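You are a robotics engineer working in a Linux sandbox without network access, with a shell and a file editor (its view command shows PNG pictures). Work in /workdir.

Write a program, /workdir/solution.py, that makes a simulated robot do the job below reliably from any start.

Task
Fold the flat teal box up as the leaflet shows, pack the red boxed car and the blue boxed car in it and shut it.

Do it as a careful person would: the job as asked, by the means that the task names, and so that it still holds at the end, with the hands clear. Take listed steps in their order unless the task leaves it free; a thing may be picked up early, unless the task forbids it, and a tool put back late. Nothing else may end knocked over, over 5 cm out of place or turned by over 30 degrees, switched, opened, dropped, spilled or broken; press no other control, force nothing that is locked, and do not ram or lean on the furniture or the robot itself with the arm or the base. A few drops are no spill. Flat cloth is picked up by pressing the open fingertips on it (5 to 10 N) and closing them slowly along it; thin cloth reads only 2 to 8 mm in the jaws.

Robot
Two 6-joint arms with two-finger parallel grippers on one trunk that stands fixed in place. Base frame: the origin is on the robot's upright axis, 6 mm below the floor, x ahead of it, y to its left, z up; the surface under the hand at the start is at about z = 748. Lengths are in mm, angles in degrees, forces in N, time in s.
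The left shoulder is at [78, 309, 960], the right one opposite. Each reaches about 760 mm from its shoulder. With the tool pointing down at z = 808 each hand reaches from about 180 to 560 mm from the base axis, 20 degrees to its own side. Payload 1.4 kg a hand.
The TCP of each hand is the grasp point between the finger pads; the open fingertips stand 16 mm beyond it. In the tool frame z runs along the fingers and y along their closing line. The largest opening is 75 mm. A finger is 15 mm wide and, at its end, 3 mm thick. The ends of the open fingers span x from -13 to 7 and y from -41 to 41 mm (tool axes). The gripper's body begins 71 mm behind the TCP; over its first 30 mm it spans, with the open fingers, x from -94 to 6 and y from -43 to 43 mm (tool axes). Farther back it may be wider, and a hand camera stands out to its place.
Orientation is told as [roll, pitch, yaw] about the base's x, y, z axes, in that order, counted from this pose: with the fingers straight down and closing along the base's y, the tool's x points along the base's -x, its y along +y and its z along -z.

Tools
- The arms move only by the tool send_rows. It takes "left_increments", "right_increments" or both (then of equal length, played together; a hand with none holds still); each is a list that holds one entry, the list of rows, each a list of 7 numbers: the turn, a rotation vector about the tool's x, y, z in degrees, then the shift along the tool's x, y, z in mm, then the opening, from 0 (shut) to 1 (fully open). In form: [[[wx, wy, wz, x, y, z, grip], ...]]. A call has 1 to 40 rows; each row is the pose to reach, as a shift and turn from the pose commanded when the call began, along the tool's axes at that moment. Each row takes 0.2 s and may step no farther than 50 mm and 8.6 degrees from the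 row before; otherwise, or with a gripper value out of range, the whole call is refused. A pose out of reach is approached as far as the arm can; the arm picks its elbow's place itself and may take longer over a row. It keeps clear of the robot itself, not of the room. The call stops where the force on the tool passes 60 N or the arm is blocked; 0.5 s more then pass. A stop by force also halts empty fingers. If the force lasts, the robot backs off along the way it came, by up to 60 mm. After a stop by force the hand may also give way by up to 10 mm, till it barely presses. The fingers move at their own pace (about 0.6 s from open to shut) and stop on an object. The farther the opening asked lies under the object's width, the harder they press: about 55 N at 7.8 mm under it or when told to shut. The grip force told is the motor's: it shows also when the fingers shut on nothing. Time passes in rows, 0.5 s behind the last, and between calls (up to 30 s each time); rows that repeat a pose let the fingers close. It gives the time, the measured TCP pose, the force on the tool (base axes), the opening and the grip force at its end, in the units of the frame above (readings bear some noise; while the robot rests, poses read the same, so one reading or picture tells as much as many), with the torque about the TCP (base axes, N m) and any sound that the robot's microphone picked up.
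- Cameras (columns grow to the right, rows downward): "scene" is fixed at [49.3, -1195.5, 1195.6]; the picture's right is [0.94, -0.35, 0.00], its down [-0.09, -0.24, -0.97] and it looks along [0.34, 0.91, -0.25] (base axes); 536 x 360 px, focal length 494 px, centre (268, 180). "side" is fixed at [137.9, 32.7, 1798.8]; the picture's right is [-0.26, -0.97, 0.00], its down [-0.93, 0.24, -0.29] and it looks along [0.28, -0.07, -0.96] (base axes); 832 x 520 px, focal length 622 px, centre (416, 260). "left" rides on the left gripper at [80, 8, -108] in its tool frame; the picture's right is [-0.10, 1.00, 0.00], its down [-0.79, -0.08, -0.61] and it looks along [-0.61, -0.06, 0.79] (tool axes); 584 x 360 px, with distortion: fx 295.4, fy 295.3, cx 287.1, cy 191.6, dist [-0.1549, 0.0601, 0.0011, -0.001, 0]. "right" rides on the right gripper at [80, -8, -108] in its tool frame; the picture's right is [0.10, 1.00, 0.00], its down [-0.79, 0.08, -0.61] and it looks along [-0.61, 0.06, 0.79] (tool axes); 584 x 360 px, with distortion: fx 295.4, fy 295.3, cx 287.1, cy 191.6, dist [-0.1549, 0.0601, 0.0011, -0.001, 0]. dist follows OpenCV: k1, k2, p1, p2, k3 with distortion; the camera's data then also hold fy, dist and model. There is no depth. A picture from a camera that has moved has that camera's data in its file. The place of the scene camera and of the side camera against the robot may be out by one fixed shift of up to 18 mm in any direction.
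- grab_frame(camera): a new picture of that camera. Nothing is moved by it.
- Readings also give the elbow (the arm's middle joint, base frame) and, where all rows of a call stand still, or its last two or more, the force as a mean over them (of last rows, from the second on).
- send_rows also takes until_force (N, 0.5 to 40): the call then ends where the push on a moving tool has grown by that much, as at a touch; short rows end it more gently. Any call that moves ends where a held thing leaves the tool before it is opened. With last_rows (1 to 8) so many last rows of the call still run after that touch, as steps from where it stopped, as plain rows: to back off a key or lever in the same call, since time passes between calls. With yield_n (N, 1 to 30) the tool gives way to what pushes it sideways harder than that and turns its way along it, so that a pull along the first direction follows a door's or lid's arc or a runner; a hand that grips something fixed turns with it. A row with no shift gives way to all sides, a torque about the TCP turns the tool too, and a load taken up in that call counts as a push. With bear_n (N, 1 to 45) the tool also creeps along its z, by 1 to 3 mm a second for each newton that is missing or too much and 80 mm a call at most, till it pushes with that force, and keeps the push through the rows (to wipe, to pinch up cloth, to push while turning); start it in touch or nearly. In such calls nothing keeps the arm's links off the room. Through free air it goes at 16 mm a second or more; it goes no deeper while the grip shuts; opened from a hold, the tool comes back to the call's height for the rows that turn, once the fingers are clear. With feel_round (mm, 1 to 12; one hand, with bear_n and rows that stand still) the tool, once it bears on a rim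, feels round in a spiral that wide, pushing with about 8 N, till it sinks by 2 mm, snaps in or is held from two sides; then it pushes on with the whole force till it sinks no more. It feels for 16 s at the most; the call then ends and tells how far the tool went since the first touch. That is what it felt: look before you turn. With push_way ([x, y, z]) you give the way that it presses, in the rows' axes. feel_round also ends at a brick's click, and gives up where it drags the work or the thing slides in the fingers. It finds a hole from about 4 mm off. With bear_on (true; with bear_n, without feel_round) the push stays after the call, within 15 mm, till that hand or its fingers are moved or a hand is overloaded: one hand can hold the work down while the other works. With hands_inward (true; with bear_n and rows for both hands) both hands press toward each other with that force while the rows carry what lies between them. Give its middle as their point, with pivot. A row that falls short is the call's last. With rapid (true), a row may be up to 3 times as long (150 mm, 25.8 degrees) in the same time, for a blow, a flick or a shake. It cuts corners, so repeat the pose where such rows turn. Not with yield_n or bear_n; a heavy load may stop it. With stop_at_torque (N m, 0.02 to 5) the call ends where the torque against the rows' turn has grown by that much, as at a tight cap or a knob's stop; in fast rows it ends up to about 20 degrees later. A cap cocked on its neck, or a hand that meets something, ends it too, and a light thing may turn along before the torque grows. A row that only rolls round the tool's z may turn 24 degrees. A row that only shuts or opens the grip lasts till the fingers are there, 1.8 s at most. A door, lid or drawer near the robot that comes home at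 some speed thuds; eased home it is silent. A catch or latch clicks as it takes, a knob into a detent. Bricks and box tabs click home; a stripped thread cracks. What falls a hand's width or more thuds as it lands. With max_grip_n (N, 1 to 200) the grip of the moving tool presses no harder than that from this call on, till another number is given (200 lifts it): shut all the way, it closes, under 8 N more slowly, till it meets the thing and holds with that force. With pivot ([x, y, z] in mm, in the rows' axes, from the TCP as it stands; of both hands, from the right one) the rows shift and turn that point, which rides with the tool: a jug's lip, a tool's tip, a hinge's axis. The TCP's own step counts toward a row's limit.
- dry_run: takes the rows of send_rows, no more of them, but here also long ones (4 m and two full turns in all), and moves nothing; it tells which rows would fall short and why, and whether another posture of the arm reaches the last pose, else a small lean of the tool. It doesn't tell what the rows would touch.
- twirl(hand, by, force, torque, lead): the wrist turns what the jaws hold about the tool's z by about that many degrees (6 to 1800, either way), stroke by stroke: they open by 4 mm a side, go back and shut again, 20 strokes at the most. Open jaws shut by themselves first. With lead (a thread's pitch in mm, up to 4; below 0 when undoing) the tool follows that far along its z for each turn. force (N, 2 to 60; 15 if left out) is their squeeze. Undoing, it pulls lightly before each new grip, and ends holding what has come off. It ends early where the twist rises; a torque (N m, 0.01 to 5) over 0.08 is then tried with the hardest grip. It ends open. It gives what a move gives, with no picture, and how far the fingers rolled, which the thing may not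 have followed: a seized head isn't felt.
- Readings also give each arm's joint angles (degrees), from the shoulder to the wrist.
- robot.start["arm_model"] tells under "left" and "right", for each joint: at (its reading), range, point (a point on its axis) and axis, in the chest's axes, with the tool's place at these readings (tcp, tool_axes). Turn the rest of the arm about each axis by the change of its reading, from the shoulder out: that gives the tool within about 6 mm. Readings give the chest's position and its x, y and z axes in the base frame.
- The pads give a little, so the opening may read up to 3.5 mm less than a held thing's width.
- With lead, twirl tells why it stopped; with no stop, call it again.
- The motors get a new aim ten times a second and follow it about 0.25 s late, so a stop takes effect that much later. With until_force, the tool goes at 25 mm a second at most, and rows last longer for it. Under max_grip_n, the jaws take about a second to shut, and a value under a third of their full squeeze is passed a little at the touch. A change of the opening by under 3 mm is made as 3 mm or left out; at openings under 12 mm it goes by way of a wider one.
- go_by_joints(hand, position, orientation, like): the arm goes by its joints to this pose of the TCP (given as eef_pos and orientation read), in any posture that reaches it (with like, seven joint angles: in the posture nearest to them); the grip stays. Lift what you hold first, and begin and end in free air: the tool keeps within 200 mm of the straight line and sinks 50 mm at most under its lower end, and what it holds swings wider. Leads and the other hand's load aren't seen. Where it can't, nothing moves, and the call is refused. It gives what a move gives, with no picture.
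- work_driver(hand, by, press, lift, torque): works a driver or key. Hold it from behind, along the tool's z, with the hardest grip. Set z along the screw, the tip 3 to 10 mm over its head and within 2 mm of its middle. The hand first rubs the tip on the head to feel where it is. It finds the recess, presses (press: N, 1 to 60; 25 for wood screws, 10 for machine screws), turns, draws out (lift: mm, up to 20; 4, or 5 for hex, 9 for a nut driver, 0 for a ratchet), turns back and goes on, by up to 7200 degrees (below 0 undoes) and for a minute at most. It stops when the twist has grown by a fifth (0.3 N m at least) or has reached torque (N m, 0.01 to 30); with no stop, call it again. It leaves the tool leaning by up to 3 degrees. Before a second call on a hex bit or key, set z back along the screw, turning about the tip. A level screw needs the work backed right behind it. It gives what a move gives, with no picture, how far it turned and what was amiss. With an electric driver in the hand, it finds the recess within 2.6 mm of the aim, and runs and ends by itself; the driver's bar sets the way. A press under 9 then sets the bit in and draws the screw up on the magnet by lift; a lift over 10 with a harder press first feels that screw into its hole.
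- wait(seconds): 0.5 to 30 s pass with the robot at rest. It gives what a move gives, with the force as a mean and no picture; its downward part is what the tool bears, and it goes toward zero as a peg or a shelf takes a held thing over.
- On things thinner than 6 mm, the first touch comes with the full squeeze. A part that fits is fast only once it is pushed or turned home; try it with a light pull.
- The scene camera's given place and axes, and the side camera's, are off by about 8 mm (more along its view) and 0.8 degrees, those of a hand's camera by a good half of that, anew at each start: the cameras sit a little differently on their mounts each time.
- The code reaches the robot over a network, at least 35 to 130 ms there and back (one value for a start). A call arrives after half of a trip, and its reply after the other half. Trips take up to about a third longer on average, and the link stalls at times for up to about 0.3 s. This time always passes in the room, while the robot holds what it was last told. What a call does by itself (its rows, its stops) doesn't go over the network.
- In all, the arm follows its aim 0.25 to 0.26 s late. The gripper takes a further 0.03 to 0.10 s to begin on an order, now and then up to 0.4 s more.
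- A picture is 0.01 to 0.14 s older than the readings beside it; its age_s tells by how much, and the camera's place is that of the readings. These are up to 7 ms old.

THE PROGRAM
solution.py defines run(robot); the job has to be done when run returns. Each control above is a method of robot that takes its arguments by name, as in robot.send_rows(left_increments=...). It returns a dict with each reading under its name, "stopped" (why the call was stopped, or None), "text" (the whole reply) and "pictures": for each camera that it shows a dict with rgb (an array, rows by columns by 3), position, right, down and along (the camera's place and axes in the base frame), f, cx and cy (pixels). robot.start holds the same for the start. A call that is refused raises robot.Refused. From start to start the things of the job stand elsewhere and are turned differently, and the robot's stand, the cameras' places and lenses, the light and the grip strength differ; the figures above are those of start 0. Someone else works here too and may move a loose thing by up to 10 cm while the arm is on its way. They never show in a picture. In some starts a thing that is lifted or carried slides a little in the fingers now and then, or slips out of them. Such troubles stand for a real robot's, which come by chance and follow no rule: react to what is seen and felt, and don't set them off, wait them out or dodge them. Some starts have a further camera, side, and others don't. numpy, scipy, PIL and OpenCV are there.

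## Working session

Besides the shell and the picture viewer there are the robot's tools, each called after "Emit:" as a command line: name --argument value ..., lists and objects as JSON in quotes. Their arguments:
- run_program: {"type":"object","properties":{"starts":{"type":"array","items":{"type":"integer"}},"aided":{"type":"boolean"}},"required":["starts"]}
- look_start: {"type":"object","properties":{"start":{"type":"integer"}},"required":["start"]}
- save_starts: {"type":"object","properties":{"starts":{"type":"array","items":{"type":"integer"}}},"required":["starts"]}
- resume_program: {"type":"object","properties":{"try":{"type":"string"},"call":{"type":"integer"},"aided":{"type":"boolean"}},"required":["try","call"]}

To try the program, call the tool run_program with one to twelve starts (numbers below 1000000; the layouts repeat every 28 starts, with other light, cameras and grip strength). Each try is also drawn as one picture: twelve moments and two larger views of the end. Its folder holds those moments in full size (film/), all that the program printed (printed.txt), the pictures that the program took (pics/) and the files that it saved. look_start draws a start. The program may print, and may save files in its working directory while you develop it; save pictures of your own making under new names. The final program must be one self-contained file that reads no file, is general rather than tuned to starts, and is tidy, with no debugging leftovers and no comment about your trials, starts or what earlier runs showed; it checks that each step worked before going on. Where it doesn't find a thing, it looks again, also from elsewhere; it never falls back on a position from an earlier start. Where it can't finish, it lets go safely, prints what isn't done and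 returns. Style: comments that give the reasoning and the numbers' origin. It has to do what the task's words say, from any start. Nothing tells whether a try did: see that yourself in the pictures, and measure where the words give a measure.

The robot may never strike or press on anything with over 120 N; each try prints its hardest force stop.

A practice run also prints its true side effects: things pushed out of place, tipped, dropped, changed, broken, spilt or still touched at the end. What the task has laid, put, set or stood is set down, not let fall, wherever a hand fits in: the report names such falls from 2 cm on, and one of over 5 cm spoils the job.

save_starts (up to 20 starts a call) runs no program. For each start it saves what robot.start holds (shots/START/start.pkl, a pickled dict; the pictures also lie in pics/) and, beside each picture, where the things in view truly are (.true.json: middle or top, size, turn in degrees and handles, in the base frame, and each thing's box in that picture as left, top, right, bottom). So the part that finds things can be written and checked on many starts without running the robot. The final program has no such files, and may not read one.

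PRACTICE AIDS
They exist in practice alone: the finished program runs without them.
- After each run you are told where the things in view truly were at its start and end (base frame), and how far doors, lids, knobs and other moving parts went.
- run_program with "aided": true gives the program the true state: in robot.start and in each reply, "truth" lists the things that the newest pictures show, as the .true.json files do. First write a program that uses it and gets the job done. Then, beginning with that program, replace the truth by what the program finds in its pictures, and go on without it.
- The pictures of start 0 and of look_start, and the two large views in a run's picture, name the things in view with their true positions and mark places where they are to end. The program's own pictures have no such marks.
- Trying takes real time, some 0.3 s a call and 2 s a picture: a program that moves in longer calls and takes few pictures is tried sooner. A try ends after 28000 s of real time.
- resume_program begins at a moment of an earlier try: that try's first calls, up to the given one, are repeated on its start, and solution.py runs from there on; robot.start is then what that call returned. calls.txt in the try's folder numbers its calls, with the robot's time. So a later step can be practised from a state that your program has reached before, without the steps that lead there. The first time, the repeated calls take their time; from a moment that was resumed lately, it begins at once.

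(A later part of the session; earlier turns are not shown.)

```bash
cd /workdir && wc -l src/*.py && cat src/a_*.py src/b_*.py
```

```text
  102 src/a_geom.py
  303 src/b_arm.py
  140 src/c_model.py
  175 src/d_view.py
   76 src/e_calib.py
   66 src/f_cars.py
  141 src/g_bench.py
  206 src/h_move.py
  276 src/i_fold.py
  171 src/j_lid.py
 1656 total
"""Fold a flat roll-end mailer box, pack two boxed toy cars in it and shut it.

Units are mm, degrees, N and s.  The box frame has its origin on the table
under the middle of the box's floor, u toward the lid, v to the left, z up.

The arms are soft and their readings are degrees off, so the program
  * calibrates both arms against the flat blank with the hand cameras,
  * follows the box and the angle of each crease with a model of its panels,
  * pushes by adding to each command the joint deflection that the push needs.
"""
import re
from collections import namedtuple
from itertools import product

import cv2
import numpy as np
from scipy.ndimage import map_coordinates
from scipy.optimize import least_squares
from scipy.spatial.transform import Rotation


class Trouble(Exception):
    """A step did not come out as it should."""


class Moved(Trouble):
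    """A thing is no longer where it was last seen."""


class Slipped(Trouble):
    """A carried thing has left the fingers."""


# ---------------------------------------------------------------- geometry

U, V, Z = np.eye(3)
NOTHING = np.zeros(3)


def vec(*x):
    return np.array(x, float)


def norm(v):
    return float(np.linalg.norm(v))


def sin(a):
    return np.sin(np.radians(a))


def cos(a):
    return np.cos(np.radians(a))


def atan(y, x):
    return np.degrees(np.arctan2(y, x))


def wrap(a, period=360):
    return (a + period / 2) % period - period / 2


def heading(a):
    """Level unit vector at the angle a from the first axis."""
    return vec(cos(a), sin(a), 0)


def turn(rotvec):
    return cv2.Rodrigues(np.radians(np.asarray(rotvec, float)))[0]


def rotvec(R):
    return Rotation.from_matrix(R).as_rotvec(degrees=True)


def sweep(a, b, step):
    """Values after a up to b, no farther apart than step."""
    return np.linspace(a, b, int(abs(b - a) / step) + 2)[1:]


def tool(camera, lean=0, toward=0):
    """Tool axes: fingers down, the camera's side at the heading `camera`,
    the wrist leaning by `lean` to the heading `toward`."""
    x = heading(camera)
    return turn(np.cross(Z, heading(toward)) * lean) @ np.array([x, np.cross(-Z, x), -Z]).T


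class Frame(namedtuple('Frame', 'origin yaw')):
    """A level frame on the table."""

    @property
    def axes(self):
        return turn(Z * self.yaw)

    def to_base(self, p):
        return self.origin + np.asarray(p, float) @ self.axes.T

    def from_base(self, p):
        return (p - self.origin) @ self.axes


# -------------------------------------------------------------------- arms

Pose = namedtuple('Pose', 'p R opening wrench')
OPEN = 75.0
TIP = 16.0                                  # fingertips beyond the TCP
STIFFNESS = vec(80, 80, 80, 10, 10, 10)     # N m/rad: deflection against force read
LEAD = 182                                  # a command 200 mm ahead of the tool counts as blocked
# Balls that cover a hand: x, z (tool frame) and radius.
HAND_BALLS = ((-20, -25, 45), (-44, -65, 62), (-44, -130, 42), (-44, -180, 45), (85, -120, 28), (35, -140, 25))
SHELF_EDGE = vec(168, 893)                  # x and z of the robot's own shelf under its shoulders
MID_POSTURE = vec(25, 40, 95, 45, 90, 0)
# Spread of an arm's errors: joint zeros (degrees), joint scales (degrees per
# radian), sag (degrees per N m), and the camera's mount (mm, degrees).
ERROR_SPREAD = vec(1.5, 1.5, 1.5, 4, 2, 4, .5, 1, .5, .5, .5, .2,
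                   .001, .08, .1, .4, .6, .1, 4, 4, 4, .4, .4, .4)


class Arm:
    """Kinematics, calibration and commanded state of one arm."""

    JOINTS = [0, 1, 3, 4, 5, 6]             # the third reading is a fixed joint

    def __init__(self, link, name):
        self.link, self.name = link, name
        self.sign = 1 if name == 'left' else -1
        start = link.reply
        model, chest = start['arm_model'][name], vec(*start['chest position'])
        self.zero, self.range, points, axes = (
            np.array(model[k], float)[self.JOINTS] for k in ('at', 'range', 'point', 'axis'))
        self.points = points + chest
        self.axes = axes / np.linalg.norm(axes, axis=1, keepdims=True)
        self.tcp = vec(*model['tcp']) + chest
        self.tool_axes = Rotation.from_matrix(np.array(model['tool_axes']).T).as_matrix()
        self.mid_load = self.own_weight(MID_POSTURE)
        self.errors = np.zeros(len(ERROR_SPREAD))
        self.frame = Frame(NOTHING, 0.0)    # the box frame as this arm sees it
        self.q = self.zero
        self.read(start)
        self.bias = np.zeros(6)
        self.rebase(min(OPEN, self.width))

    # Kinematics

    def chain(self, q):
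        """TCP, tool axes, and a point and the axis of each joint."""
        R, t, points, axes = np.eye(3), NOTHING, [], []
        for point, axis, angle in zip(self.points, self.axes, q - self.zero):
            points.append(R @ point + t)
            axes.append(R @ axis)
            R = R @ turn(axis * angle)
            t = points[-1] - R @ point
        return R @ self.tcp + t, R @ self.tool_axes, np.array(points), np.array(axes)

    def jacobian(self, q):
        p, _, points, axes = self.chain(q)
        return np.vstack([np.cross(axes, p - points).T, axes.T])

    def inverse(self, p, R, q=None):
        """Joint angles for a tool pose, and how far they miss it."""
        if q is None:
            swing = atan(*(p - self.points[0])[1::-1])
            roll = self.sign * wrap(atan(R[1, 0], R[0, 0]) - swing - 180)
            q = vec(-self.sign * swing, 35, 90, 50, 90, roll)
        scale = vec(1, 1, 1, 200, 200, 200)  # a radian counts as 200 mm
        for _ in range(60):
            p_now, R_now = self.chain(q)[:2]
            miss = scale * np.r_[p - p_now, np.radians(rotvec(R @ R_now.T))]
            if norm(miss) < 0.03:
                break
            J = scale[:, None] * self.jacobian(q)
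            step = np.degrees(np.linalg.solve(J.T @ J + 25 * np.eye(6), J.T @ miss))
            q = q + step * min(1, 20 / abs(step).max())
        return q, norm(miss)

    def margin(self, q):
        return np.minimum(q - self.range[:, 0], self.range[:, 1] - q).min()

    # Calibration: true joint angles = readings + zero, scale and sag errors

    def own_weight(self, q):
        """Joint torques from rough link masses; only their trend matters."""
        p, R, at, axes = self.chain(q)
        centres = np.array([(at[1] + at[2]) / 2, (at[2] + at[3]) / 2, (at[3] + at[4]) / 2,
                            at[4], p + R @ vec(-40, 0, -85)])
        kg = vec(1, 1, .4, .4, .8)
        moments = [kg[max(j - 1, 0):] @ (centres[max(j - 1, 0):] - at[j]) for j in range(6)]
        return np.sum(axes * np.cross(moments, -9.81e-3 * Z), axis=1)

    def error_terms(self, q):
        return np.array([np.ones(6), np.radians(q - MID_POSTURE), self.own_weight(q) - self.mid_load])

    def offset(self, q):
        return (self.errors[:18].reshape(3, 6) * self.error_terms(q)).sum(0)

    def pose(self):
        """Where the tool truly is."""
        return self.chain(self.q + self.offset(self.q))[:2]

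    def mount(self, errors=None):
        """The camera's place and axes in the tool frame."""
        errors = self.errors if errors is None else errors
        axes = turn(Z * (90 + 5.59 * self.sign)) @ turn(U * -37.76)
        return vec(80, 8 * self.sign, -108) + errors[18:21], axes @ turn(errors[21:])

    def joints_for(self, pose, q=None):
        """Readings at which the tool truly has this pose, and the command
        that also makes it push with the pose's wrench."""
        true, miss = self.inverse(pose.p, pose.R, None if q is None else q + self.offset(q))
        q = true - self.offset(true - self.offset(true))
        J = self.jacobian(q)
        give = J.T @ pose.wrench / 1000 / STIFFNESS
        command = q + self.bias + np.degrees(give) * LEAD / max(LEAD, norm(J[:3] @ give))
        if miss > 1 or self.margin(command) < 1:
            raise Trouble(f'the {self.name} hand cannot reach {pose.p.round()}')
        return q, command

    # State

    def read(self, reply):
        self.reading = vec(*reply[self.name + '_eef_pos']), vec(*reply[self.name + '_orientation'])
        R = Rotation.from_euler('xyz', self.reading[1], degrees=True).as_matrix() @ tool(180)
        # The pose is told more finely than the joint angles are.
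        self.q = self.inverse(self.reading[0], R, vec(*reply[self.name + '_joint angles'])[self.JOINTS])[0]
        self.width, self.squeeze = reply[self.name + '_grip_width'], reply[self.name + '_finger_force']

    def rebase(self, opening):
        """The robot now commands the measured pose."""
        self.sent = self.q
        self.aim = Pose(*self.pose(), opening, np.zeros(6))

    def recalibrate(self, errors):
        self.errors = errors
        q = self.sent - self.bias
        self.aim = Pose(*self.chain(q + self.offset(q))[:2], self.aim.opening, np.zeros(6))

    def trim(self):
        """In free air, take part of the gap between command and reading into
        later commands; the rest is joint friction, which changes sides."""
        self.bias = self.bias + 0.4 * (self.sent - self.q - self.bias)

    # Poses and moves in the box frame

    @staticmethod
    def fingertip(R, gap, side):
        """From the TCP to the point between the fingertips, or to the tip of
        the finger that lies toward `side`."""
        return R @ vec(0, 0 if side is None else np.sign(R[:, 1] @ side) * (gap / 2 + 1), TIP)

    def at(self, point, R, gap=0, side=None, force=NOTHING, opening=None):
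        """Pose with a fingertip at `point` that pushes with `force`.  The jaws
        are `gap` apart; a smaller `opening` makes them squeeze."""
        axes = self.frame.axes
        lever, force = axes @ self.fingertip(R, gap, side), axes @ force
        return Pose(self.frame.to_base(point) - lever, axes @ R,
                    gap if opening is None else opening, np.r_[force, np.cross(lever, force)])

    def tip(self, side=None):
        p, R = self.pose()
        return self.frame.from_base(p) + self.fingertip(self.frame.axes.T @ R, self.width, side)

    def go(self, *poses, **how):
        self.link.move({self: poses}, **how)

    def travel(self, pose, rest=1):
        self.link.travel({self: pose}, rest)

    def jaws(self, opening, grip=None, rest=0):
        self.go(self.aim._replace(opening=opening), grip=grip, rest=rest)

    def shove(self, point, way, R, force, limit, gap=0, side=None, extra=NOTHING):
        """Push a fingertip to a point, harder along `way` while it lags, up to
        `limit` N.  Returns the force that it took; the arm gives 5 mm per N."""
        for _ in range(5):
            self.go(self.at(point, R, gap, side, way * force + extra), step=6, rest=1)
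            lag, before = (point - self.tip(side)) @ way, force
            DEV.note(f'shove {force:.1f} lag {lag:.1f} {point}', self, side)  #dev
            force = min(limit, force + np.clip(lag / 5, -1, 2))
            if force < before + 0.5:
                break
        return force

    def can_reach(self, *poses, elbow=5):
        """With room to spare in the joints, the elbow bent, and the hand clear of the shelf."""
        def fine(q):
            p, R = self.chain(q)[:2]
            return self.margin(q) > 5 and q[2] > elbow and all(
                norm(np.maximum((p + R @ vec(x, 0, z))[::2] - SHELF_EDGE, 0)) > radius + 8
                for x, z, radius in HAND_BALLS)

        try:
            return all(fine(q) for pose in poses for q in self.joints_for(pose))
        except Trouble:
            return False


class Link:
    """Turns poses into rows, and keeps track of what the robot was told."""

    def __init__(self, robot):
        self.robot, self.reply = robot, robot.start
        self.arms = Arm(self, 'left'), Arm(self, 'right')
        self.clicks = 0

    def call(self, control, **arguments):
        try:
            self.reply = getattr(self.robot, control)(**arguments)
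        except self.robot.Refused as refusal:
            raise Trouble(f'{control} was refused: {refusal}') from None
        self.clicks += sum(sounds.count('click') for sounds in re.findall('heard:.*', self.reply['text']))
        for arm in self.arms:
            arm.read(self.reply)

    def wait(self, seconds):
        self.call('wait', seconds=seconds)

    def picture(self, arm):
        return self.robot.grab_frame(camera=arm.name)['pictures'][arm.name]

    def move(self, ways, step=30, swing=7, rest=0, **how):
        """Straight lines through the poses of each arm, in step with each
        other.  A row spans `step` mm, `swing` degrees and 2.5 N at most."""
        paths = {arm: [arm.aim] for arm in ways}
        for k in range(max(map(len, ways.values()))):
            legs = {arm: (paths[arm][-1], way[min(k, len(way) - 1)]) for arm, way in ways.items()}
            rows = max(max(norm(b.p - a.p) / step, norm(rotvec(a.R.T @ b.R)) / swing,
                           norm((b.wrench - a.wrench)[:3]) / 2.5, 1) for a, b in legs.values())
            for arm, (a, b) in legs.items():
                paths[arm] += [Pose(a.p + t * (b.p - a.p), a.R @ turn(t * rotvec(a.R.T @ b.R)),
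                                    a.opening + t * (b.opening - a.opening),
                                    a.wrench + t * (b.wrench - a.wrench))
                               for t in np.linspace(0, 1, int(np.ceil(rows - 1e-6)) + 1)[1:]]
        commands = {}
        for arm, path in paths.items():
            q, commands[arm] = arm.q, []
            for pose in path[1:]:
                q, command = arm.joints_for(pose, q)
                commands[arm].append((command, pose.opening))
        self.play(commands, rest, **how)
        for arm, path in paths.items():
            arm.aim = path[-1]

    def travel(self, goals, rest=1, **how):
        """A long move through free air.  It is straight in the joints, so the
        wrist never has to roll through its stop."""
        self.play({arm: [(arm.joints_for(pose)[1], pose.opening)] for arm, pose in goals.items()}, rest, **how)
        for arm, pose in goals.items():
            arm.aim = pose

    @staticmethod
    def spaced(commands):
        """The joint commands, with more between those too far apart for a row."""
        rows = {arm: [(arm.sent, None)] for arm in commands}
        for step in zip(*commands.values()):
            rates = [arm.jacobian(q) @ (end - rows[arm][-1][0]) for arm, (end, _) in zip(rows, step)
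                     for q in np.linspace(rows[arm][-1][0], end, 3)]
            count = 1 + int(max(max(norm(np.radians(r[:3])) / 33, norm(r[3:]) / 7.3) for r in rates))
            for arm, (end, opening) in zip(rows, step):
                rows[arm] += [(q, opening) for q in np.linspace(rows[arm][-1][0], end, count + 1)[1:]]
        return {arm: rows[arm][1:] for arm in rows}

    def play(self, commands, rest=0, grip=None, loaded=False):
        """Send joint commands as rows, 40 to a call."""
        todo = self.spaced({arm: rows + rows[-1:] * rest for arm, rows in commands.items()})
        options, stops = {} if grip is None else {'max_grip_n': grip}, 0
        while any(todo.values()):
            self.call('send_rows', **options, **{
                arm.name + '_increments': [self.increments(arm, rows[:40])] for arm, rows in todo.items()})
            DEV.log(self, todo)  #dev
            stop = re.search('.*commanded pose is now the measured|.*out of reach.*', self.reply['text'])
            if not stop:
                for arm, rows in todo.items():
                    arm.sent, todo[arm] = rows[:40][-1][0], rows[40:]
                continue
            why, row = stop[0], re.search(r'row (\d+)', stop[0])
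            for arm, rows in todo.items():
                todo[arm] = rows[min(int(row[1]) if row else 1, len(rows)) - 1:]
                arm.rebase(todo[arm][0][1])
                if 'out of reach' in why:
                    self.resync(arm)
            if loaded and 'held thing left' in why:
                raise Slipped(why)
            # Card that folds away between the jaws ends a call too, and so may letting go under load.
            stops += 1
            if stops > 4 or not ('held thing left' in why or 'short by 0.0 mm' in why):
                raise Trouble(why)
            todo = self.spaced(todo)

    @staticmethod
    def increments(arm, rows):
        p0, R0 = arm.chain(arm.sent)[:2]
        poses = [(arm.chain(q), np.clip(opening / OPEN, 0, 1)) for q, opening in rows]
        return [np.r_[rotvec(R0.T @ R), R0.T @ (p - p0), grip].tolist() for (p, R, _, _), grip in poses]

    def resync(self, arm):
        """Rows are relative, so one that falls short leaves the commanded pose
        unknown.  An absolute move to where the hand is makes it known again."""
        q = arm.q
        self.call('go_by_joints', hand=arm.name, position=arm.reading[0].tolist(),
                  orientation=arm.reading[1].tolist(), like=list(self.reply[arm.name + '_joint angles']))
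        arm.rebase(arm.aim.opening)
        arm.sent = q
```

```bash
cd /workdir && cat src/c_*.py src/d_*.py
```

```text
# --------------------------------------------------------- model of the box

CARD = 3.0


class Panel:
    """A convex piece of card, hinged on its parent along a line that lies
    `hinge` mm from the origin toward `out`.  Positive angles fold it up."""

    def __init__(self, parent, out, hinge, outline):
        self.parent, self.out, self.hinge = parent, out, hinge
        self.pivot, self.axis = out * hinge + Z * CARD / 2, np.cross(out, Z)
        self.corners = np.c_[outline, np.zeros(len(outline))]
        self.length = (self.corners @ out).max() - hinge
        self.sides = np.roll(self.corners, -1, axis=0) - self.corners
        normals = np.cross(self.sides, Z) / np.linalg.norm(self.sides, axis=1, keepdims=True)
        normals *= np.sign(normals[0] @ (self.corners[0] - self.corners.mean(0)))
        self.normals = np.vstack([normals, Z, -Z])
        self.limits = np.r_[np.sum(normals * self.corners, axis=1), CARD, 0]

    def covers(self, points):
        return np.all(points @ self.normals[:-2].T <= self.limits[:-2], axis=-1)


def cut_pattern():
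    """The blank, as measured in rectified close-ups."""
    def both(*half):
        return list(half) + [(u, -v) for u, v in half[::-1]]

    panels = {
        'floor': Panel(None, U, 0, both((69, 76.5), (-69, 76.5))),
        'front wall': Panel('floor', -U, 69, both((-69, 77.3), (-111.9, 77.3))),
        'wall top': Panel('front wall', -U, 111.9, both((-111.9, 74), (-118.8, 74))),
        'inner wall': Panel('wall top', -U, 118.8, both((-118.8, 74), (-160.3, 71.5))),
        'back wall': Panel('floor', U, 69, both((69, 76.5), (112.1, 76.5))),
        'lid': Panel('back wall', U, 112.1, both((112.1, 72.3), (240.5, 72.3))),
        'flap': Panel('lid', U, 240.5, both((240.5, 67), (276.3, 55))),
    }
    for side, s in (('left', 1), ('right', -1)):
        wall = side + ' wall'
        for name, parent, out, hinge, outline in (
                (' wall', 'floor', s * V, 76.5, [(-66.5, 76.5), (66.5, 76.5), (66.5, 120), (-66.5, 120)]),
                (' front ear', wall, -U, 65.6, [(-65.6, 80), (-65.6, 118.2), (-102, 118.2), (-121, 108), (-121, 80)]),
                (' back ear', wall, U, 65.6, [(65.6, 80), (65.6, 118), (98, 118), (116.3, 108), (116.3, 80)]),
                (' tab', 'inner wall', -U, 160.3, [(-160.3, 59.5), (-163.2, 59.5), (-163.2, 25.5), (-160.3, 25.5)]),
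                (' slot', 'floor', U, 0, [(-64.6, 24), (-59.6, 24), (-59.6, 60.3), (-64.6, 60.3)]),
                (' wing', 'lid', s * V, 71.8, [(120, 71.8), (234, 71.8), (222, 106.8), (157, 106.8),
                                               (145, 100.5), (135, 94), (126, 85.5), (121.5, 79)])):
            panels[side + name] = Panel(parent, out, hinge, np.array(outline) * (1, s))
        panels[side + ' slot'].limits[-2] += 0.05       # a slot is drawn as a patch on the floor
    return panels


def lineage(name):
    return [name] + lineage(PANELS[name].parent) if name else []


def teal_faces(name):
    """Both faces and the creases are teal; cut edges show the brown flutes."""
    panel = PANELS[name]
    beside = panel.corners + panel.sides / 2 + panel.normals[:-2]
    creases = np.any([other.covers(beside) for other in PANELS.values()], axis=0)
    return np.r_[creases, True, True] & ('slot' not in name)


def edge_samples(pitch=4):
    """Panel number, place and direction of points along every edge."""
    samples = [(k, corner + side * t + Z * z, side / norm(side))
               for k, panel in enumerate(PANELS.values())
               for corner, side in zip(panel.corners, panel.sides)
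               for t in np.linspace(0, 1, int(norm(side) / pitch) + 2)[1:-1]
               for z in (0, CARD)]
    return map(np.array, zip(*samples))


PANELS = cut_pattern()
NAMES = list(PANELS)
TEAL_FACES = [teal_faces(name) for name in NAMES]
TURNS_WITH = np.array([[hinge in lineage(name) for hinge in NAMES] for name in NAMES])
EDGE_PANEL, EDGE_POINT, EDGE_WAY = edge_samples()
# Points on the backs of the shut fingers, from their tips, in the tool's axes.
SHUT_FINGERS = np.array([(x, s * np.interp(z, (0, 16, 36, 56), (2.2, 5, 11, 19)), -z)
                         for z in range(0, 60, 2) for s in (-1, 1)
                         for x in np.linspace(-np.interp(z, (0, 51, 68), (5, 55, 94)), 5.5, 8)])


class Shape:
    """The panels in the box frame, at given crease angles."""

    def __init__(self, angles):
        self.places = {None: (np.eye(3), NOTHING)}
        for name, panel in PANELS.items():
            R, t = self.places[panel.parent]
            folded = R @ turn(panel.axis * angles.get(name, 0))
            self.places[name] = folded, t + (R - folded) @ panel.pivot
        self.R, self.t = (np.array([self.places[name][k] for name in NAMES]) for k in (0, 1))

    def spot(self, name, reach, along, z):
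        """The point of a panel `reach` from its crease and `along` that crease,
        z above its outer face; and the way in which folding moves it."""
        panel, (R, t) = PANELS[name], self.places[name]
        return R @ (panel.out * (panel.hinge + reach) + abs(panel.axis) * along + Z * z) + t, R[:, 2]

    def touch(self, name, reach, along, R):
        """Like spot, for the tips of shut fingers that just touch the outer face."""
        panel, (point, normal) = PANELS[name], self.spot(name, reach, along, 0)
        fingers = SHUT_FINGERS @ R.T @ self.places[name][0]
        over = panel.covers(fingers + panel.out * (panel.hinge + reach) + abs(panel.axis) * along)
        return point - normal * fingers[over, 2].max(), normal

    def cast(self, eye, points):
        """Whether the rays from the eye through the points first meet teal."""
        teal, depth = np.zeros(len(points), bool), np.full(len(points), np.inf)
        for panel, faces, R, t in zip(PANELS.values(), TEAL_FACES, self.R, self.t):
            normals = panel.normals @ R.T
            rate = normals @ (points - eye).T + 1e-9
            cross = (panel.limits - normals @ (eye - t))[:, None] / rate
            entries = np.where(rate < 0, cross, 0)
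            entry = entries.max(0)
            hit = (entry < np.where(rate > 0, cross, np.inf).min(0)) & (entry < depth)
            teal[hit], depth[hit] = faces[entries[:, hit].argmax(0)], entry[hit]
        return teal

    def edges(self, eye, width, wanted):
        """The wanted edge samples that the eye sees between teal and something
        else, both at least `width` radians wide: their numbers, places and
        directions, and the way from the teal side to the other."""
        points = np.einsum('nij,nj->ni', self.R[EDGE_PANEL], EDGE_POINT) + self.t[EDGE_PANEL]
        index = np.flatnonzero(wanted(points))
        points, ways = points[index], np.einsum('nij,nj->ni', self.R[EDGE_PANEL[index]], EDGE_WAY[index])
        distance = np.linalg.norm(points - eye, axis=1)
        across = np.cross(ways, points - eye)
        across /= np.linalg.norm(across, axis=1, keepdims=True)
        offsets = np.array([-width * distance, -0.2 + 0 * distance, 0.2 + 0 * distance, width * distance])
        teal = self.cast(eye, (points + offsets[..., None] * across).reshape(-1, 3)).reshape(4, -1)
        keep = (teal[0] == teal[1]) & (teal[1] != teal[2]) & (teal[2] == teal[3])
        across[teal[2]] *= -1
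        return index[keep], points[keep], ways[keep], across[keep]


# ----------------------------------------------------------- seeing the box

Fit = namedtuple('Fit', 'frame angles axes origin covariance found share seen')
# Outline of a finger: z, x of its back, its thickness (tool frame).
FINGER = ((17, -7, 3), (-20, -42, 12), (-58, -94, 29))
# How far a fit may stray from the expected tilts, yaw (degrees) and x, y, z.
CALIBRATED = vec(.3, .3, 4, 12, 12, 1.2)
UNCALIBRATED = vec(10, 10, 10, 60, 60, 60)


class View:
    """A hand camera's picture, with the camera's place at that moment."""

    def __init__(self, arm, picture):
        self.arm, self.q, self.lens = arm, arm.q, picture
        self.locate()
        self.rgb = picture['rgb'].astype(np.float32)
        r, g, b = np.moveaxis(cv2.GaussianBlur(self.rgb, (0, 0), 0.6), 2, 0)
        self.cyan = (g + b) / 2 - r
        # +1 on teal in any light; -1 on wood, grey and the blue car.
        teal = (self.cyan - 2.5 * np.maximum(b - 1.3 * g, 0)) / (r + g + b + 30)
        # Slits and far cut edges are too thin to lose the colour: they count by their dip.
        around = cv2.morphologyEx(self.cyan, cv2.MORPH_CLOSE, np.ones((7, 7)))
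        dip = (around - self.cyan) / (abs(around) + 12)
        self.teal = np.maximum(np.minimum((teal - 0.055) / 0.045, 1) - 4 * np.maximum(dip - 0.15, 0), -1)
        self.free = self.not_robot()

    def locate(self):
        """Work out the camera's place with the arm's present calibration."""
        (p, R, _, _), (place, axes) = self.arm.chain(self.q + self.arm.offset(self.q)), self.arm.mount()
        self.eye, self.axes, self.tip = p + R @ place, R @ axes, p + TIP * R[:, 2]

    def in_lens(self, points):
        """Pixels of points in the camera's frame; far off for those out of view."""
        k1, k2, p1, p2, _ = self.lens['dist']
        depth = np.maximum(points[..., 2], 1e-3)
        x, y = points[..., 0] / depth, points[..., 1] / depth
        rr = np.minimum(x * x + y * y, 3)
        x, y = np.clip(x, -9, 9), np.clip(y, -9, 9)
        radial = 1 + rr * (k1 + k2 * rr) + 2 * (p1 * y + p2 * x)
        return np.stack([self.lens['f'] * (x * radial + p2 * rr) + self.lens['cx'] - 0.5,
                         self.lens['fy'] * (y * radial + p1 * rr) + self.lens['cy'] - 0.5], axis=-1)

    def pixels(self, points):
        return self.in_lens((points - self.eye) @ self.axes)

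    @staticmethod
    def lookup(image, pixels):
        column, row = np.moveaxis(np.rint(pixels).astype(int), -1, 0)
        return image[row.clip(0, image.shape[0] - 1), column.clip(0, image.shape[1] - 1)]

    def not_robot(self):
        free = np.zeros(self.teal.shape, np.uint8)
        free[1:300, 1:-1] = 1               # the gripper's body fills the rows below
        for arm in self.arm.link.arms:
            p, R, joints, _ = arm.chain(arm.q + arm.offset(arm.q))
            for s in (-1, 1):
                finger = np.array([(x, s * (arm.width / 2 + y), z) for z, back, thick in FINGER
                                   for x in (back, 7) for y in (0, thick)]) @ R.T + p
                if ((finger - self.eye) @ self.axes[:, 2]).min() > 30:
                    cv2.fillConvexPoly(free, cv2.convexHull(self.pixels(finger).astype(np.int32)), 0)
            balls = [(p + R @ vec(x, 0, z), radius) for x, z, radius in HAND_BALLS]
            balls += [(centre, 40) for centre in np.linspace(joints[2], joints[3], 6)]
            for centre, radius in balls if arm is not self.arm else ():
                depth = (centre - self.eye) @ self.axes[:, 2]
                if depth > radius:
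                    cv2.circle(free, self.pixels(centre).astype(int).tolist(),
                               int(1.15 * radius * self.lens['f'] / depth), 0, -1)
        return cv2.erode(free, np.ones((9, 9), np.uint8)) > 0

    def normals(self, points, ways, across):
        pixels = self.pixels(points)
        normals = (self.pixels(points + ways) - pixels)[:, ::-1] * (1, -1)
        normals *= np.sum(normals * (self.pixels(points + across) - pixels), axis=1, keepdims=True)
        return pixels, normals / (np.linalg.norm(normals, axis=1, keepdims=True) + 1e-12)

    @staticmethod
    def drops(image, pixels, normals, offsets):
        """By how much the image falls over 2 px, at offsets along the normals."""
        at = pixels[:, None] + normals[:, None] * offsets[..., None]
        before, after = (map_coordinates(image, np.moveaxis(at + s * normals[:, None], 2, 0)[::-1],
                                         order=1, mode='nearest') for s in (-1, 1))
        return before - after

    def find_edges(self, pixels, normals, reach):
        """Offsets along the normals to where the teal ends, and which were found."""
        offsets = np.arange(-reach, reach + 0.1, 0.5)
        drops = self.drops(self.teal, pixels, normals, offsets)
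        drops *= self.lookup(self.free, pixels[:, None] + normals[:, None] * offsets[:, None])
        best = np.argmax(drops * np.exp(-0.5 * (offsets / reach) ** 2), axis=1)
        # The unscaled colour difference tells the exact place: blur doesn't shift it.
        near = offsets[best, None] + np.arange(-2, 2.1, 0.5)
        weights = self.drops(self.cyan, pixels, normals, near)
        weights = np.maximum(weights - 0.6 * weights.max(1, keepdims=True), 1e-6)
        return np.sum(weights * near, 1) / weights.sum(1), drops[np.arange(len(best)), best] > 0.6

    def match(self, shape, axes, origin, reach, panels=True):
        """The model's edges in view, and where the picture has them."""
        index, points, ways, across = shape.edges(
            (self.eye - origin) @ axes, 1.7 / self.lens['f'],
            lambda points: panels & self.lookup(self.free, self.pixels(points @ axes.T + origin)))
        points = points @ axes.T + origin
        pixels, normals = self.normals(points, ways @ axes.T, across @ axes.T)
        return (index, points, pixels, normals) + self.find_edges(pixels, normals, reach)

    def search(self, frame, angles, reach, swing, step):
        """The frame within `reach` and `swing` that has most teal just inside
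        the box's outline and least just outside, with that score."""
        eye, margin = frame.from_base(self.eye), 1.1 * step
        _, points, _, across = Shape(angles).edges(eye, margin / norm(eye), lambda points: points[:, 0] < np.inf)
        every = len(points) // 90 + 1
        probes = np.array([points - margin * across, points + margin * across])[:, ::every]
        grid = np.arange(-reach, reach + 0.1, step)
        shifts = np.array([(x, y, 0) for x in grid for y in grid])
        teal, best = cv2.GaussianBlur(self.teal, (0, 0), 1.5) * self.free, []
        for yaw in np.linspace(-swing, swing, 2 * int(swing / step * 2) + 1):
            turned = Frame(frame.origin, frame.yaw + yaw)
            inside, outside = self.lookup(teal, self.pixels(turned.to_base(probes)[:, None] + shifts[:, None]))
            # An outline across plain card or plain table counts against a place.
            scores = (np.sum(inside - outside - 0.6 * abs(inside * outside), axis=1)
                      - np.linalg.norm(shifts, axis=1) / step / 3 - abs(yaw) / step)
            best.append((scores.max(), Frame(frame.origin + shifts[scores.argmax()], turned.yaw)))
        return max(best, key=lambda b: b[0])

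    def scan(self, fit, name, low, high):
        """The angle of one crease at which most edges are where they should be."""
        k = NAMES.index(name)
        panels = (TURNS_WITH[:, k] | TURNS_WITH[k])[EDGE_PANEL]

        def score(angle):
            offsets, found = self.match(Shape({**fit.angles, name: angle}), fit.axes, fit.origin, 4, panels)[4:]
            return np.sum(found * np.exp(-0.5 * (offsets / 2) ** 2) - 0.35) - 0.01 * abs(angle - fit.angles[name])

        return max(np.arange(low, high + 1, 2.0), key=score)

    def fit(self, frame, angles, spread=CALIBRATED, play=None, reaches=(10, 6, 4, 2.5, 2.5), skip=()):
        """Refine the box's pose and crease angles on the edges.  `play` tells by
        how much each crease may have changed; panels in `skip` are left out.
        The pose turns about the fingertip, where it has to be right."""
        spread = np.r_[spread, [(play or {}).get(name, 0.01) for name in NAMES]]
        panels = ~TURNS_WITH[:, [NAMES.index(name) for name in skip]].any(1)[EDGE_PANEL]
        x = np.zeros(len(spread))

        def state():
            R = turn(x[:3])
            return (R @ frame.axes, self.tip + R @ (frame.origin - self.tip) + x[3:6],
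                    {name: angles.get(name, 0) + change for name, change in zip(NAMES, x[6:])})

        for reach in reaches:
            axes, origin, now = state()
            shape = Shape(now)
            index, points, pixels, normals, offsets, found = self.match(shape, axes, origin, reach, panels)
            # Pixels that an edge shifts per mm that its point moves, then per unknown.
            rate = np.array([np.sum((self.pixels(points + e) - pixels) * normals, 1) for e in np.eye(3)]).T
            J = [np.radians(np.cross(points - self.tip, rate)), rate]
            for k, panel in enumerate(PANELS.values()):
                pivot = axes @ (shape.R[k] @ panel.pivot + shape.t[k]) + origin
                J.append(np.radians(np.cross(points - pivot, rate) @ axes @ shape.R[k] @ panel.axis)
                         * TURNS_WITH[EDGE_PANEL[index], k])
            J, change = np.column_stack(J), np.zeros(len(x))
            for scale in (1, 0.5, 0.25, 0.25):
                # Neighbouring samples share their errors: each counts as good to 2 px.
                weights = found / (1 + ((offsets - J @ change) / (scale * reach)) ** 2) / 2 ** 2
                covariance = np.linalg.inv((J.T * weights) @ J + np.diag(spread ** -2))
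                change = covariance @ ((J.T * weights) @ offsets - x / spread ** 2)
            x += change
        good = found & (abs(offsets - J @ change) < 1.3)
        axes, origin, now = state()
        yaw = frame.yaw + x[2]
        level = Frame(self.tip - turn(Z * yaw) @ axes.T @ (self.tip - origin), yaw)
        seen = {name: (np.sum(good[EDGE_PANEL[index] == k]), np.sum(EDGE_PANEL[index] == k))
                for k, name in enumerate(NAMES)}
        return Fit(level, now, axes, origin, covariance, good.sum(), good.sum() / max(len(good), 1), seen)
```

```bash
cd /workdir && cat src/e_*.py src/f_*.py src/g_*.py
```

```text
# -------------------------------------------------------------- calibration

def finger_outline(s):
    """Corners of the end of a fully open finger; the first is its very tip."""
    return np.array([(x, s * (38.2 + y), z)
                     for z, front, back, thick in ((16, 4, -3, 2.2), (0, 4.5, -20, 5), (-12, 5, -32, 8.5))
                     for x in (front, back) for y in (0, thick)])


def find_fingertips(views):
    """Pairs of a fingertip and its pixel.  Over many views the fingers stay
    dark and grey, while what lies behind them averages bright and coloured."""
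    view = views[0]
    image = np.mean([abs(v.cyan) + 0.3 * np.minimum(v.rgb.max(2), 130) for v in views], axis=0)
    place, axes = view.arm.mount(0 * ERROR_SPREAD)
    tips, reach = [], 32
    for s in (-1, 1):
        pixels = view.in_lens((finger_outline(s) - place) @ axes)
        left, top = pixels[0].astype(int) - (22, 10)
        finger = np.ones((34 * 8, 44 * 8), np.float32)
        cv2.fillConvexPoly(finger, cv2.convexHull(((pixels - (left, top) + 0.5) * 8).astype(np.int32)), 0)
        scores = cv2.matchTemplate(image[top - reach:top + 34 + reach, left - reach:left + 44 + reach],
                                   cv2.resize(finger, (44, 34), interpolation=cv2.INTER_AREA), cv2.TM_CCOEFF_NORMED)
        _, score, _, at = cv2.minMaxLoc(cv2.resize(scores, None, fx=8, fy=8, interpolation=cv2.INTER_CUBIC))
        DEV.tips.append(score)  #dev
        if score > 0.8:
            tips.append((finger_outline(s)[0], pixels[0] + (np.array(at) + 0.5) / 8 - 0.5 - reach))
    return tips


def calibrate(arms, surveys):
    """Set the arms' errors so that all (view, fit) pairs of a survey see the
    blank in one level frame.  Returns the last survey's frame and how many
    standard deviations each of its views is off."""
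    sights = []
    for k, survey in enumerate(surveys):
        for view, fit in survey:
            # Play in the joints adds 0.15 degrees and 0.6 mm to a fit's own doubt.
            doubt = fit.covariance[:6, :6] + np.diag(vec(.15, .15, .15, .6, .6, .6) ** 2)
            sights.append((k, view, fit, view.arm.error_terms(view.q), np.linalg.inv(np.linalg.cholesky(doubt))))
    views = {arm: [sight[1] for sight in sights if sight[1].arm is arm] for arm in arms}
    tips = {arm: find_fingertips(views[arm]) for arm in arms}
    guesses = [survey[-1][1].frame for survey in surveys]

    def unpack(x):
        errors, height, shifts = np.split(x, [2 * len(ERROR_SPREAD), 2 * len(ERROR_SPREAD) + 1])
        return (dict(zip(arms, errors.reshape(2, -1) * ERROR_SPREAD)),
                [Frame(np.r_[guess.origin[:2] + shift[:2], guesses[0].origin[2] + height], guess.yaw + shift[2])
                 for guess, shift in zip(guesses, shifts.reshape(-1, 3))])

    def misfits(x):
        errors, frames = unpack(x)
        mounts = {arm: arm.mount(errors[arm]) for arm in arms}
        result = []
        for k, view, fit, terms, whiten in sights:
            p, R = view.arm.chain(view.q + (errors[view.arm][:18].reshape(3, 6) * terms).sum(0))[:2]
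            place, axes = mounts[view.arm]
            change = R @ axes @ view.axes.T
            result.append(whiten @ np.r_[rotvec(change @ fit.axes @ frames[k].axes.T),
                                         p + R @ place + change @ (view.tip - view.eye)
                                         - frames[k].to_base((view.tip - fit.origin) @ fit.axes)])
        for arm, (place, axes) in mounts.items():
            result += [(views[arm][0].in_lens((tip - place) @ axes) - pixel) / 0.3 for tip, pixel in tips[arm]]
        return result + [x[:2 * len(ERROR_SPREAD)]]

    x = np.r_[np.concatenate([arm.errors / ERROR_SPREAD for arm in arms]), np.zeros(1 + 3 * len(surveys))]
    for _ in range(3):
        now = np.concatenate(misfits(x))
        J = np.array([np.concatenate(misfits(x + 0.01 * e)) - now for e in np.eye(len(x))]).T / 0.01
        x -= np.linalg.lstsq(J, now, rcond=None)[0]
    errors, frames = unpack(x)
    for arm in arms:
        arm.recalibrate(errors[arm])
    return frames[-1], [norm(m) for m, sight in zip(misfits(x), sights) if sight[0] == len(surveys) - 1]


# ---------------------------------------------------------- seeing the cars

Car = namedtuple('Car', 'place yaw length score')
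CAR_LENGTH, CAR_HEIGHT = 86, 28             # middle of the sizes; the width is 0.42 of the length
# Points along the four sides of a carton, in lengths, with their outward normals.
CAR_RIM = np.array([(a, s * 0.21, 0, s) for s in (-1, 1) for a in np.linspace(-0.43, 0.43, 6)]
                   + [(s * 0.5, a, s, 0) for s in (-1, 1) for a in np.linspace(-0.16, 0.16, 6)])


def car_tint(view, colour):
    """High on the carton, also under glare; low on the wood and its shadows."""
    r, g, b = np.moveaxis(cv2.GaussianBlur(view.rgb, (0, 0), 0.7), 2, 0)
    if colour == 'red':
        return (r - g - 1.2 * np.maximum(g - b, 0)) / (r + g + 150)
    return (b - np.maximum(g, r - 40)) / (b + g + 40)


def car_scores(tints, places, yaw, length, margin):
    """How well a carton shows at each of the places, from 0 to 1."""
    axes = turn(Z * yaw)[:, :2]
    rim, out = places[:, None] + length * CAR_RIM[:, :2] @ axes.T, CAR_RIM[:, 2:] @ axes.T
    top = places[:, None] + Z * CAR_HEIGHT + np.outer((-.46, .46, -.37, .37), length * axes[:, 0])
    total = weight = 0
    for view, tint in tints.items():
        # The outline runs along the foot of the sides in view and the top of the others.
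        outline = rim + Z * CAR_HEIGHT * (np.sum((view.eye - rim) * out, axis=2, keepdims=True) < 0)
        pixels = view.pixels(np.hstack([outline - margin * out, outline + 1.5 * margin * out, top]))
        inside, outside, ends, panel = np.split(
            map_coordinates(tint, np.moveaxis(pixels, -1, 0)[::-1], order=1), [24, 48, 50], axis=1)
        free = view.lookup(view.free, pixels)
        sides = (np.tanh((inside - outside) / 0.1) * free[:, :24]).reshape(-1, 4, 6).mean(2)
        # The top has a white panel between coloured ends.
        printed = (np.tanh((ends - panel) / 0.1) * free[:, 50:]).mean(1)
        total = total + np.c_[sides, printed]
        weight = weight + np.c_[free[:, :24].reshape(-1, 4, 6).mean(2), free[:, 50:].mean(1)]
    marks = np.sort(total / np.maximum(weight, 1), axis=1)
    return marks @ vec(.3, .25, .2, .15, .1)         # the weak marks tell a carton from a mat's corner


def find_car(views, colour, near, reach):
    """The likeliest carton of that colour within `reach` of `near`, at its height."""
    def grid(centre, half, step):
        steps = np.arange(-half, half + 0.1, step)
        return centre + np.array([(x, y, 0) for x in steps for y in steps])

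    tints, places = {view: car_tint(view, colour) for view in views}, grid(near, reach, 5)
    places = places[np.any([view.lookup(cv2.dilate(tint, np.ones((35, 35))) * view.free > 0.07,
                                        view.pixels(places + Z * CAR_HEIGHT / 2))
                            for view, tint in tints.items()], axis=0)]
    best = Car(near, 0, CAR_LENGTH, 0)
    if len(places) == 0:
        return best
    yaws = np.arange(0, 180, 10)
    scores = np.array([car_scores(tints, places, yaw, CAR_LENGTH, 3.5) for yaw in yaws])
    for _ in range(3):
        k, at = np.unravel_index(scores.argmax(), scores.shape)
        fine = grid(places[at], 6, 1.5)
        for yaw in yaws[k] + np.arange(-7.5, 8, 2.5):
            for length in CAR_LENGTH + vec(-7, -3.5, 0, 3.5, 7):
                found = car_scores(tints, fine, yaw, length, 1.5)
                if found.max() > best.score:
                    best = Car(fine[found.argmax()], yaw, length, found.max())
        scores[:, np.linalg.norm(places - places[at], axis=1) < 12] = -1
    return best

# ------------------------------------------------- keeping track of the work

# Views of the left hand, mirrored for the right: x and y looked at, the
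# camera's heading, lean and its heading, distance.  The first is for parking.
SURVEY = ((430, 225, 160, 15, 160, 380), (430, 50, 135, 15, 135, 390),
          (430, 30, 85, 12, 110, 360), (420, 0, 185, 18, 125, 340))
CAR_VIEWS = ((470, 200, 175, 12, 170, 310), (320, 190, 100, 5, 60, 330), (340, 290, 150, -8, 150, 340))


def expect(condition, complaint):
    if not condition:
        raise Trouble(complaint)


class Bench:
    """What is known of the box and the cars, and the looks that keep it true."""

    def __init__(self, robot):
        self.link = Link(robot)
        self.arms = self.left, self.right = self.link.arms
        self.frame = Frame(vec(390, 0, 740), 0.0)       # the first search starts here
        self.angles = dict.fromkeys(NAMES, 0.0)
        self.unsure = {}                                # creases worked since last seen: their range
        self.place = None                               # where the box should be: x, y, yaw
        self.cars = {}

    def other(self, arm):
        return self.right if arm is self.left else self.left

    def on_table(self, x, y, yaw=0):
        return Frame(vec(x, y, self.frame.origin[2]), yaw)

    def viewpoint(self, arm, x, y, camera, lean, toward, distance):
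        R = tool(arm.sign * camera, lean, arm.sign * toward)
        # This line of sight runs through the part of the picture that the hand leaves free.
        eye = self.on_table(x, arm.sign * y).origin - R @ vec(-.38, 0, .925) * distance
        return Pose(eye - R @ vec(80, 0, -108), R, OPEN, np.zeros(6))

    def view_from(self, arm, viewpoint):
        arm.travel(self.viewpoint(arm, *viewpoint))
        arm.trim()
        return View(arm, self.link.picture(arm))

    def park(self, *arms):
        self.link.travel({arm: self.viewpoint(arm, *SURVEY[0]) for arm in arms}, rest=0, grip=200)

    def survey(self):
        """Find the flat blank and the cars, and calibrate the arms on the blank."""
        self.park(*self.arms)
        views, sights = [], []
        for arm in self.arms:
            views += [self.view_from(arm, viewpoint) for viewpoint in SURVEY]
            self.park(arm)
        for view in views:
            frames = [view.search(self.on_table(390, 0, yaw), {}, 200, 30, 12) for yaw in range(-120, 181, 60)]
            fit = view.fit(max(frames, key=lambda f: f[0])[1], {}, UNCALIBRATED,
                           reaches=(24, 16, 12, 8, 5, 2.5, 2.5))
            DEV.look(self, view, fit, 'survey')  #dev
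            if fit.share > 0.8 and fit.found > 100:
                sights.append((view, fit))
        expect(all(sum(view.arm is arm for view, _ in sights) >= 3 for arm in self.arms), 'the blank is not in sight')
        self.frame, misfits = calibrate(self.arms, [sights])
        DEV.say('misfits', np.round(misfits, 1))  #dev
        expect(max(misfits) < 4, 'the blank moved while it was looked at')
        for view in views:
            view.locate()
        self.cars = {colour: find_car(views, colour, self.on_table(400, 180 * arm.sign).origin, 280)
                     for colour, arm in zip(('red', 'blue'), self.arms)}
        DEV.anchor(self)  #dev

    # The box

    def fit_box(self, view, frame):
        angles = dict(self.angles)
        play = {name: 3 if abs(angle) > 5 or name in self.unsure else 0.7 for name, angle in angles.items()}
        fit = view.fit(frame, angles, play=play, skip=self.unsure)
        for name in filter(self.unsure.get, NAMES):
            angles[name] = fit.angles[name] = view.scan(fit, name, *self.unsure[name])
        if self.unsure:
            fit = view.fit(self.on_table(*fit.frame.origin[:2], fit.frame.yaw), angles, play=play,
                           reaches=(5, 3.5, 2.5, 2.5))
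        return fit

    def look(self, arm):
        """Bring the box's place and its creases up to date from this hand's camera."""
        def merit(fit):
            return fit.found * fit.share

        view = View(arm, self.link.picture(arm))
        fit = max((self.fit_box(view, frame) for frame in
                   (self.frame, view.search(self.frame, self.angles, 32, 8, 4)[1])), key=merit)
        if fit.share < 0.7:
            wide = view.search(self.frame, self.angles, 126, 42, 7)[1]
            fit = max(fit, self.fit_box(view, view.search(wide, self.angles, 20, 8, 4)[1]), key=merit)
        DEV.look(self, view, fit, 'look')  #dev
        expect(fit.share > 0.55 and fit.found > 30, 'the box does not look as it should')
        arm.frame, self.frame = fit.frame, self.on_table(*fit.frame.origin[:2], fit.frame.yaw)
        for name, doubt in zip(NAMES, np.sqrt(np.diag(fit.covariance))[6:]):
            if doubt < 2.6 and (self.unsure.pop(name, None) or self.angles[name]):
                self.angles[name] = fit.angles[name]

    def worked(self, name, peak):
        """Card that was bent to `peak` springs back to a good half of it."""
        self.angles[name] = max(self.angles[name], 0.58 * (peak - 14))
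        self.unsure[name] = (-40 if 'ear' in name else 0, min(peak, 108))

    def is_at(self, place, slack=1):
        return (norm(self.frame.origin[:2] - place[:2]) < 16 * slack
                and abs(wrap(self.frame.yaw - place[2])) < 5 * slack)

    def hover(self, arm, point, R, gap=OPEN):
        """Go to a point above the work, look, and set the jaws."""
        arm.frame = self.frame
        self.link.travel({arm: arm.at(point, R, OPEN)}, rest=2, grip=200)
        arm.trim()
        self.look(arm)
        if self.place and not self.is_at(self.place, 2.5):
            raise Moved('the box has left its place')
        arm.go(arm.at(point, R, OPEN), arm.at(point, R, gap))

    # The cars

    def arm_for(self, colour):
        return self.left if colour == 'red' else self.right

    def seek_car(self, colour):
        """Look for a car from more and more places, on its own side first."""
        for arm in sorted(self.arms, key=lambda arm: arm is not self.arm_for(colour)):
            views = []
            for viewpoint in CAR_VIEWS + SURVEY[1:3]:
                views.append(self.view_from(arm, viewpoint))
                self.cars[colour] = find_car(views, colour, self.on_table(400, 180 * arm.sign).origin, 280)
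                DEV.car(self, views, colour)  #dev
                if self.cars[colour].score > 0.48:
                    break
            self.park(arm)
            if self.cars[colour].score > 0.4:
                return
        raise Trouble(f'the {colour} car is not in sight')
```

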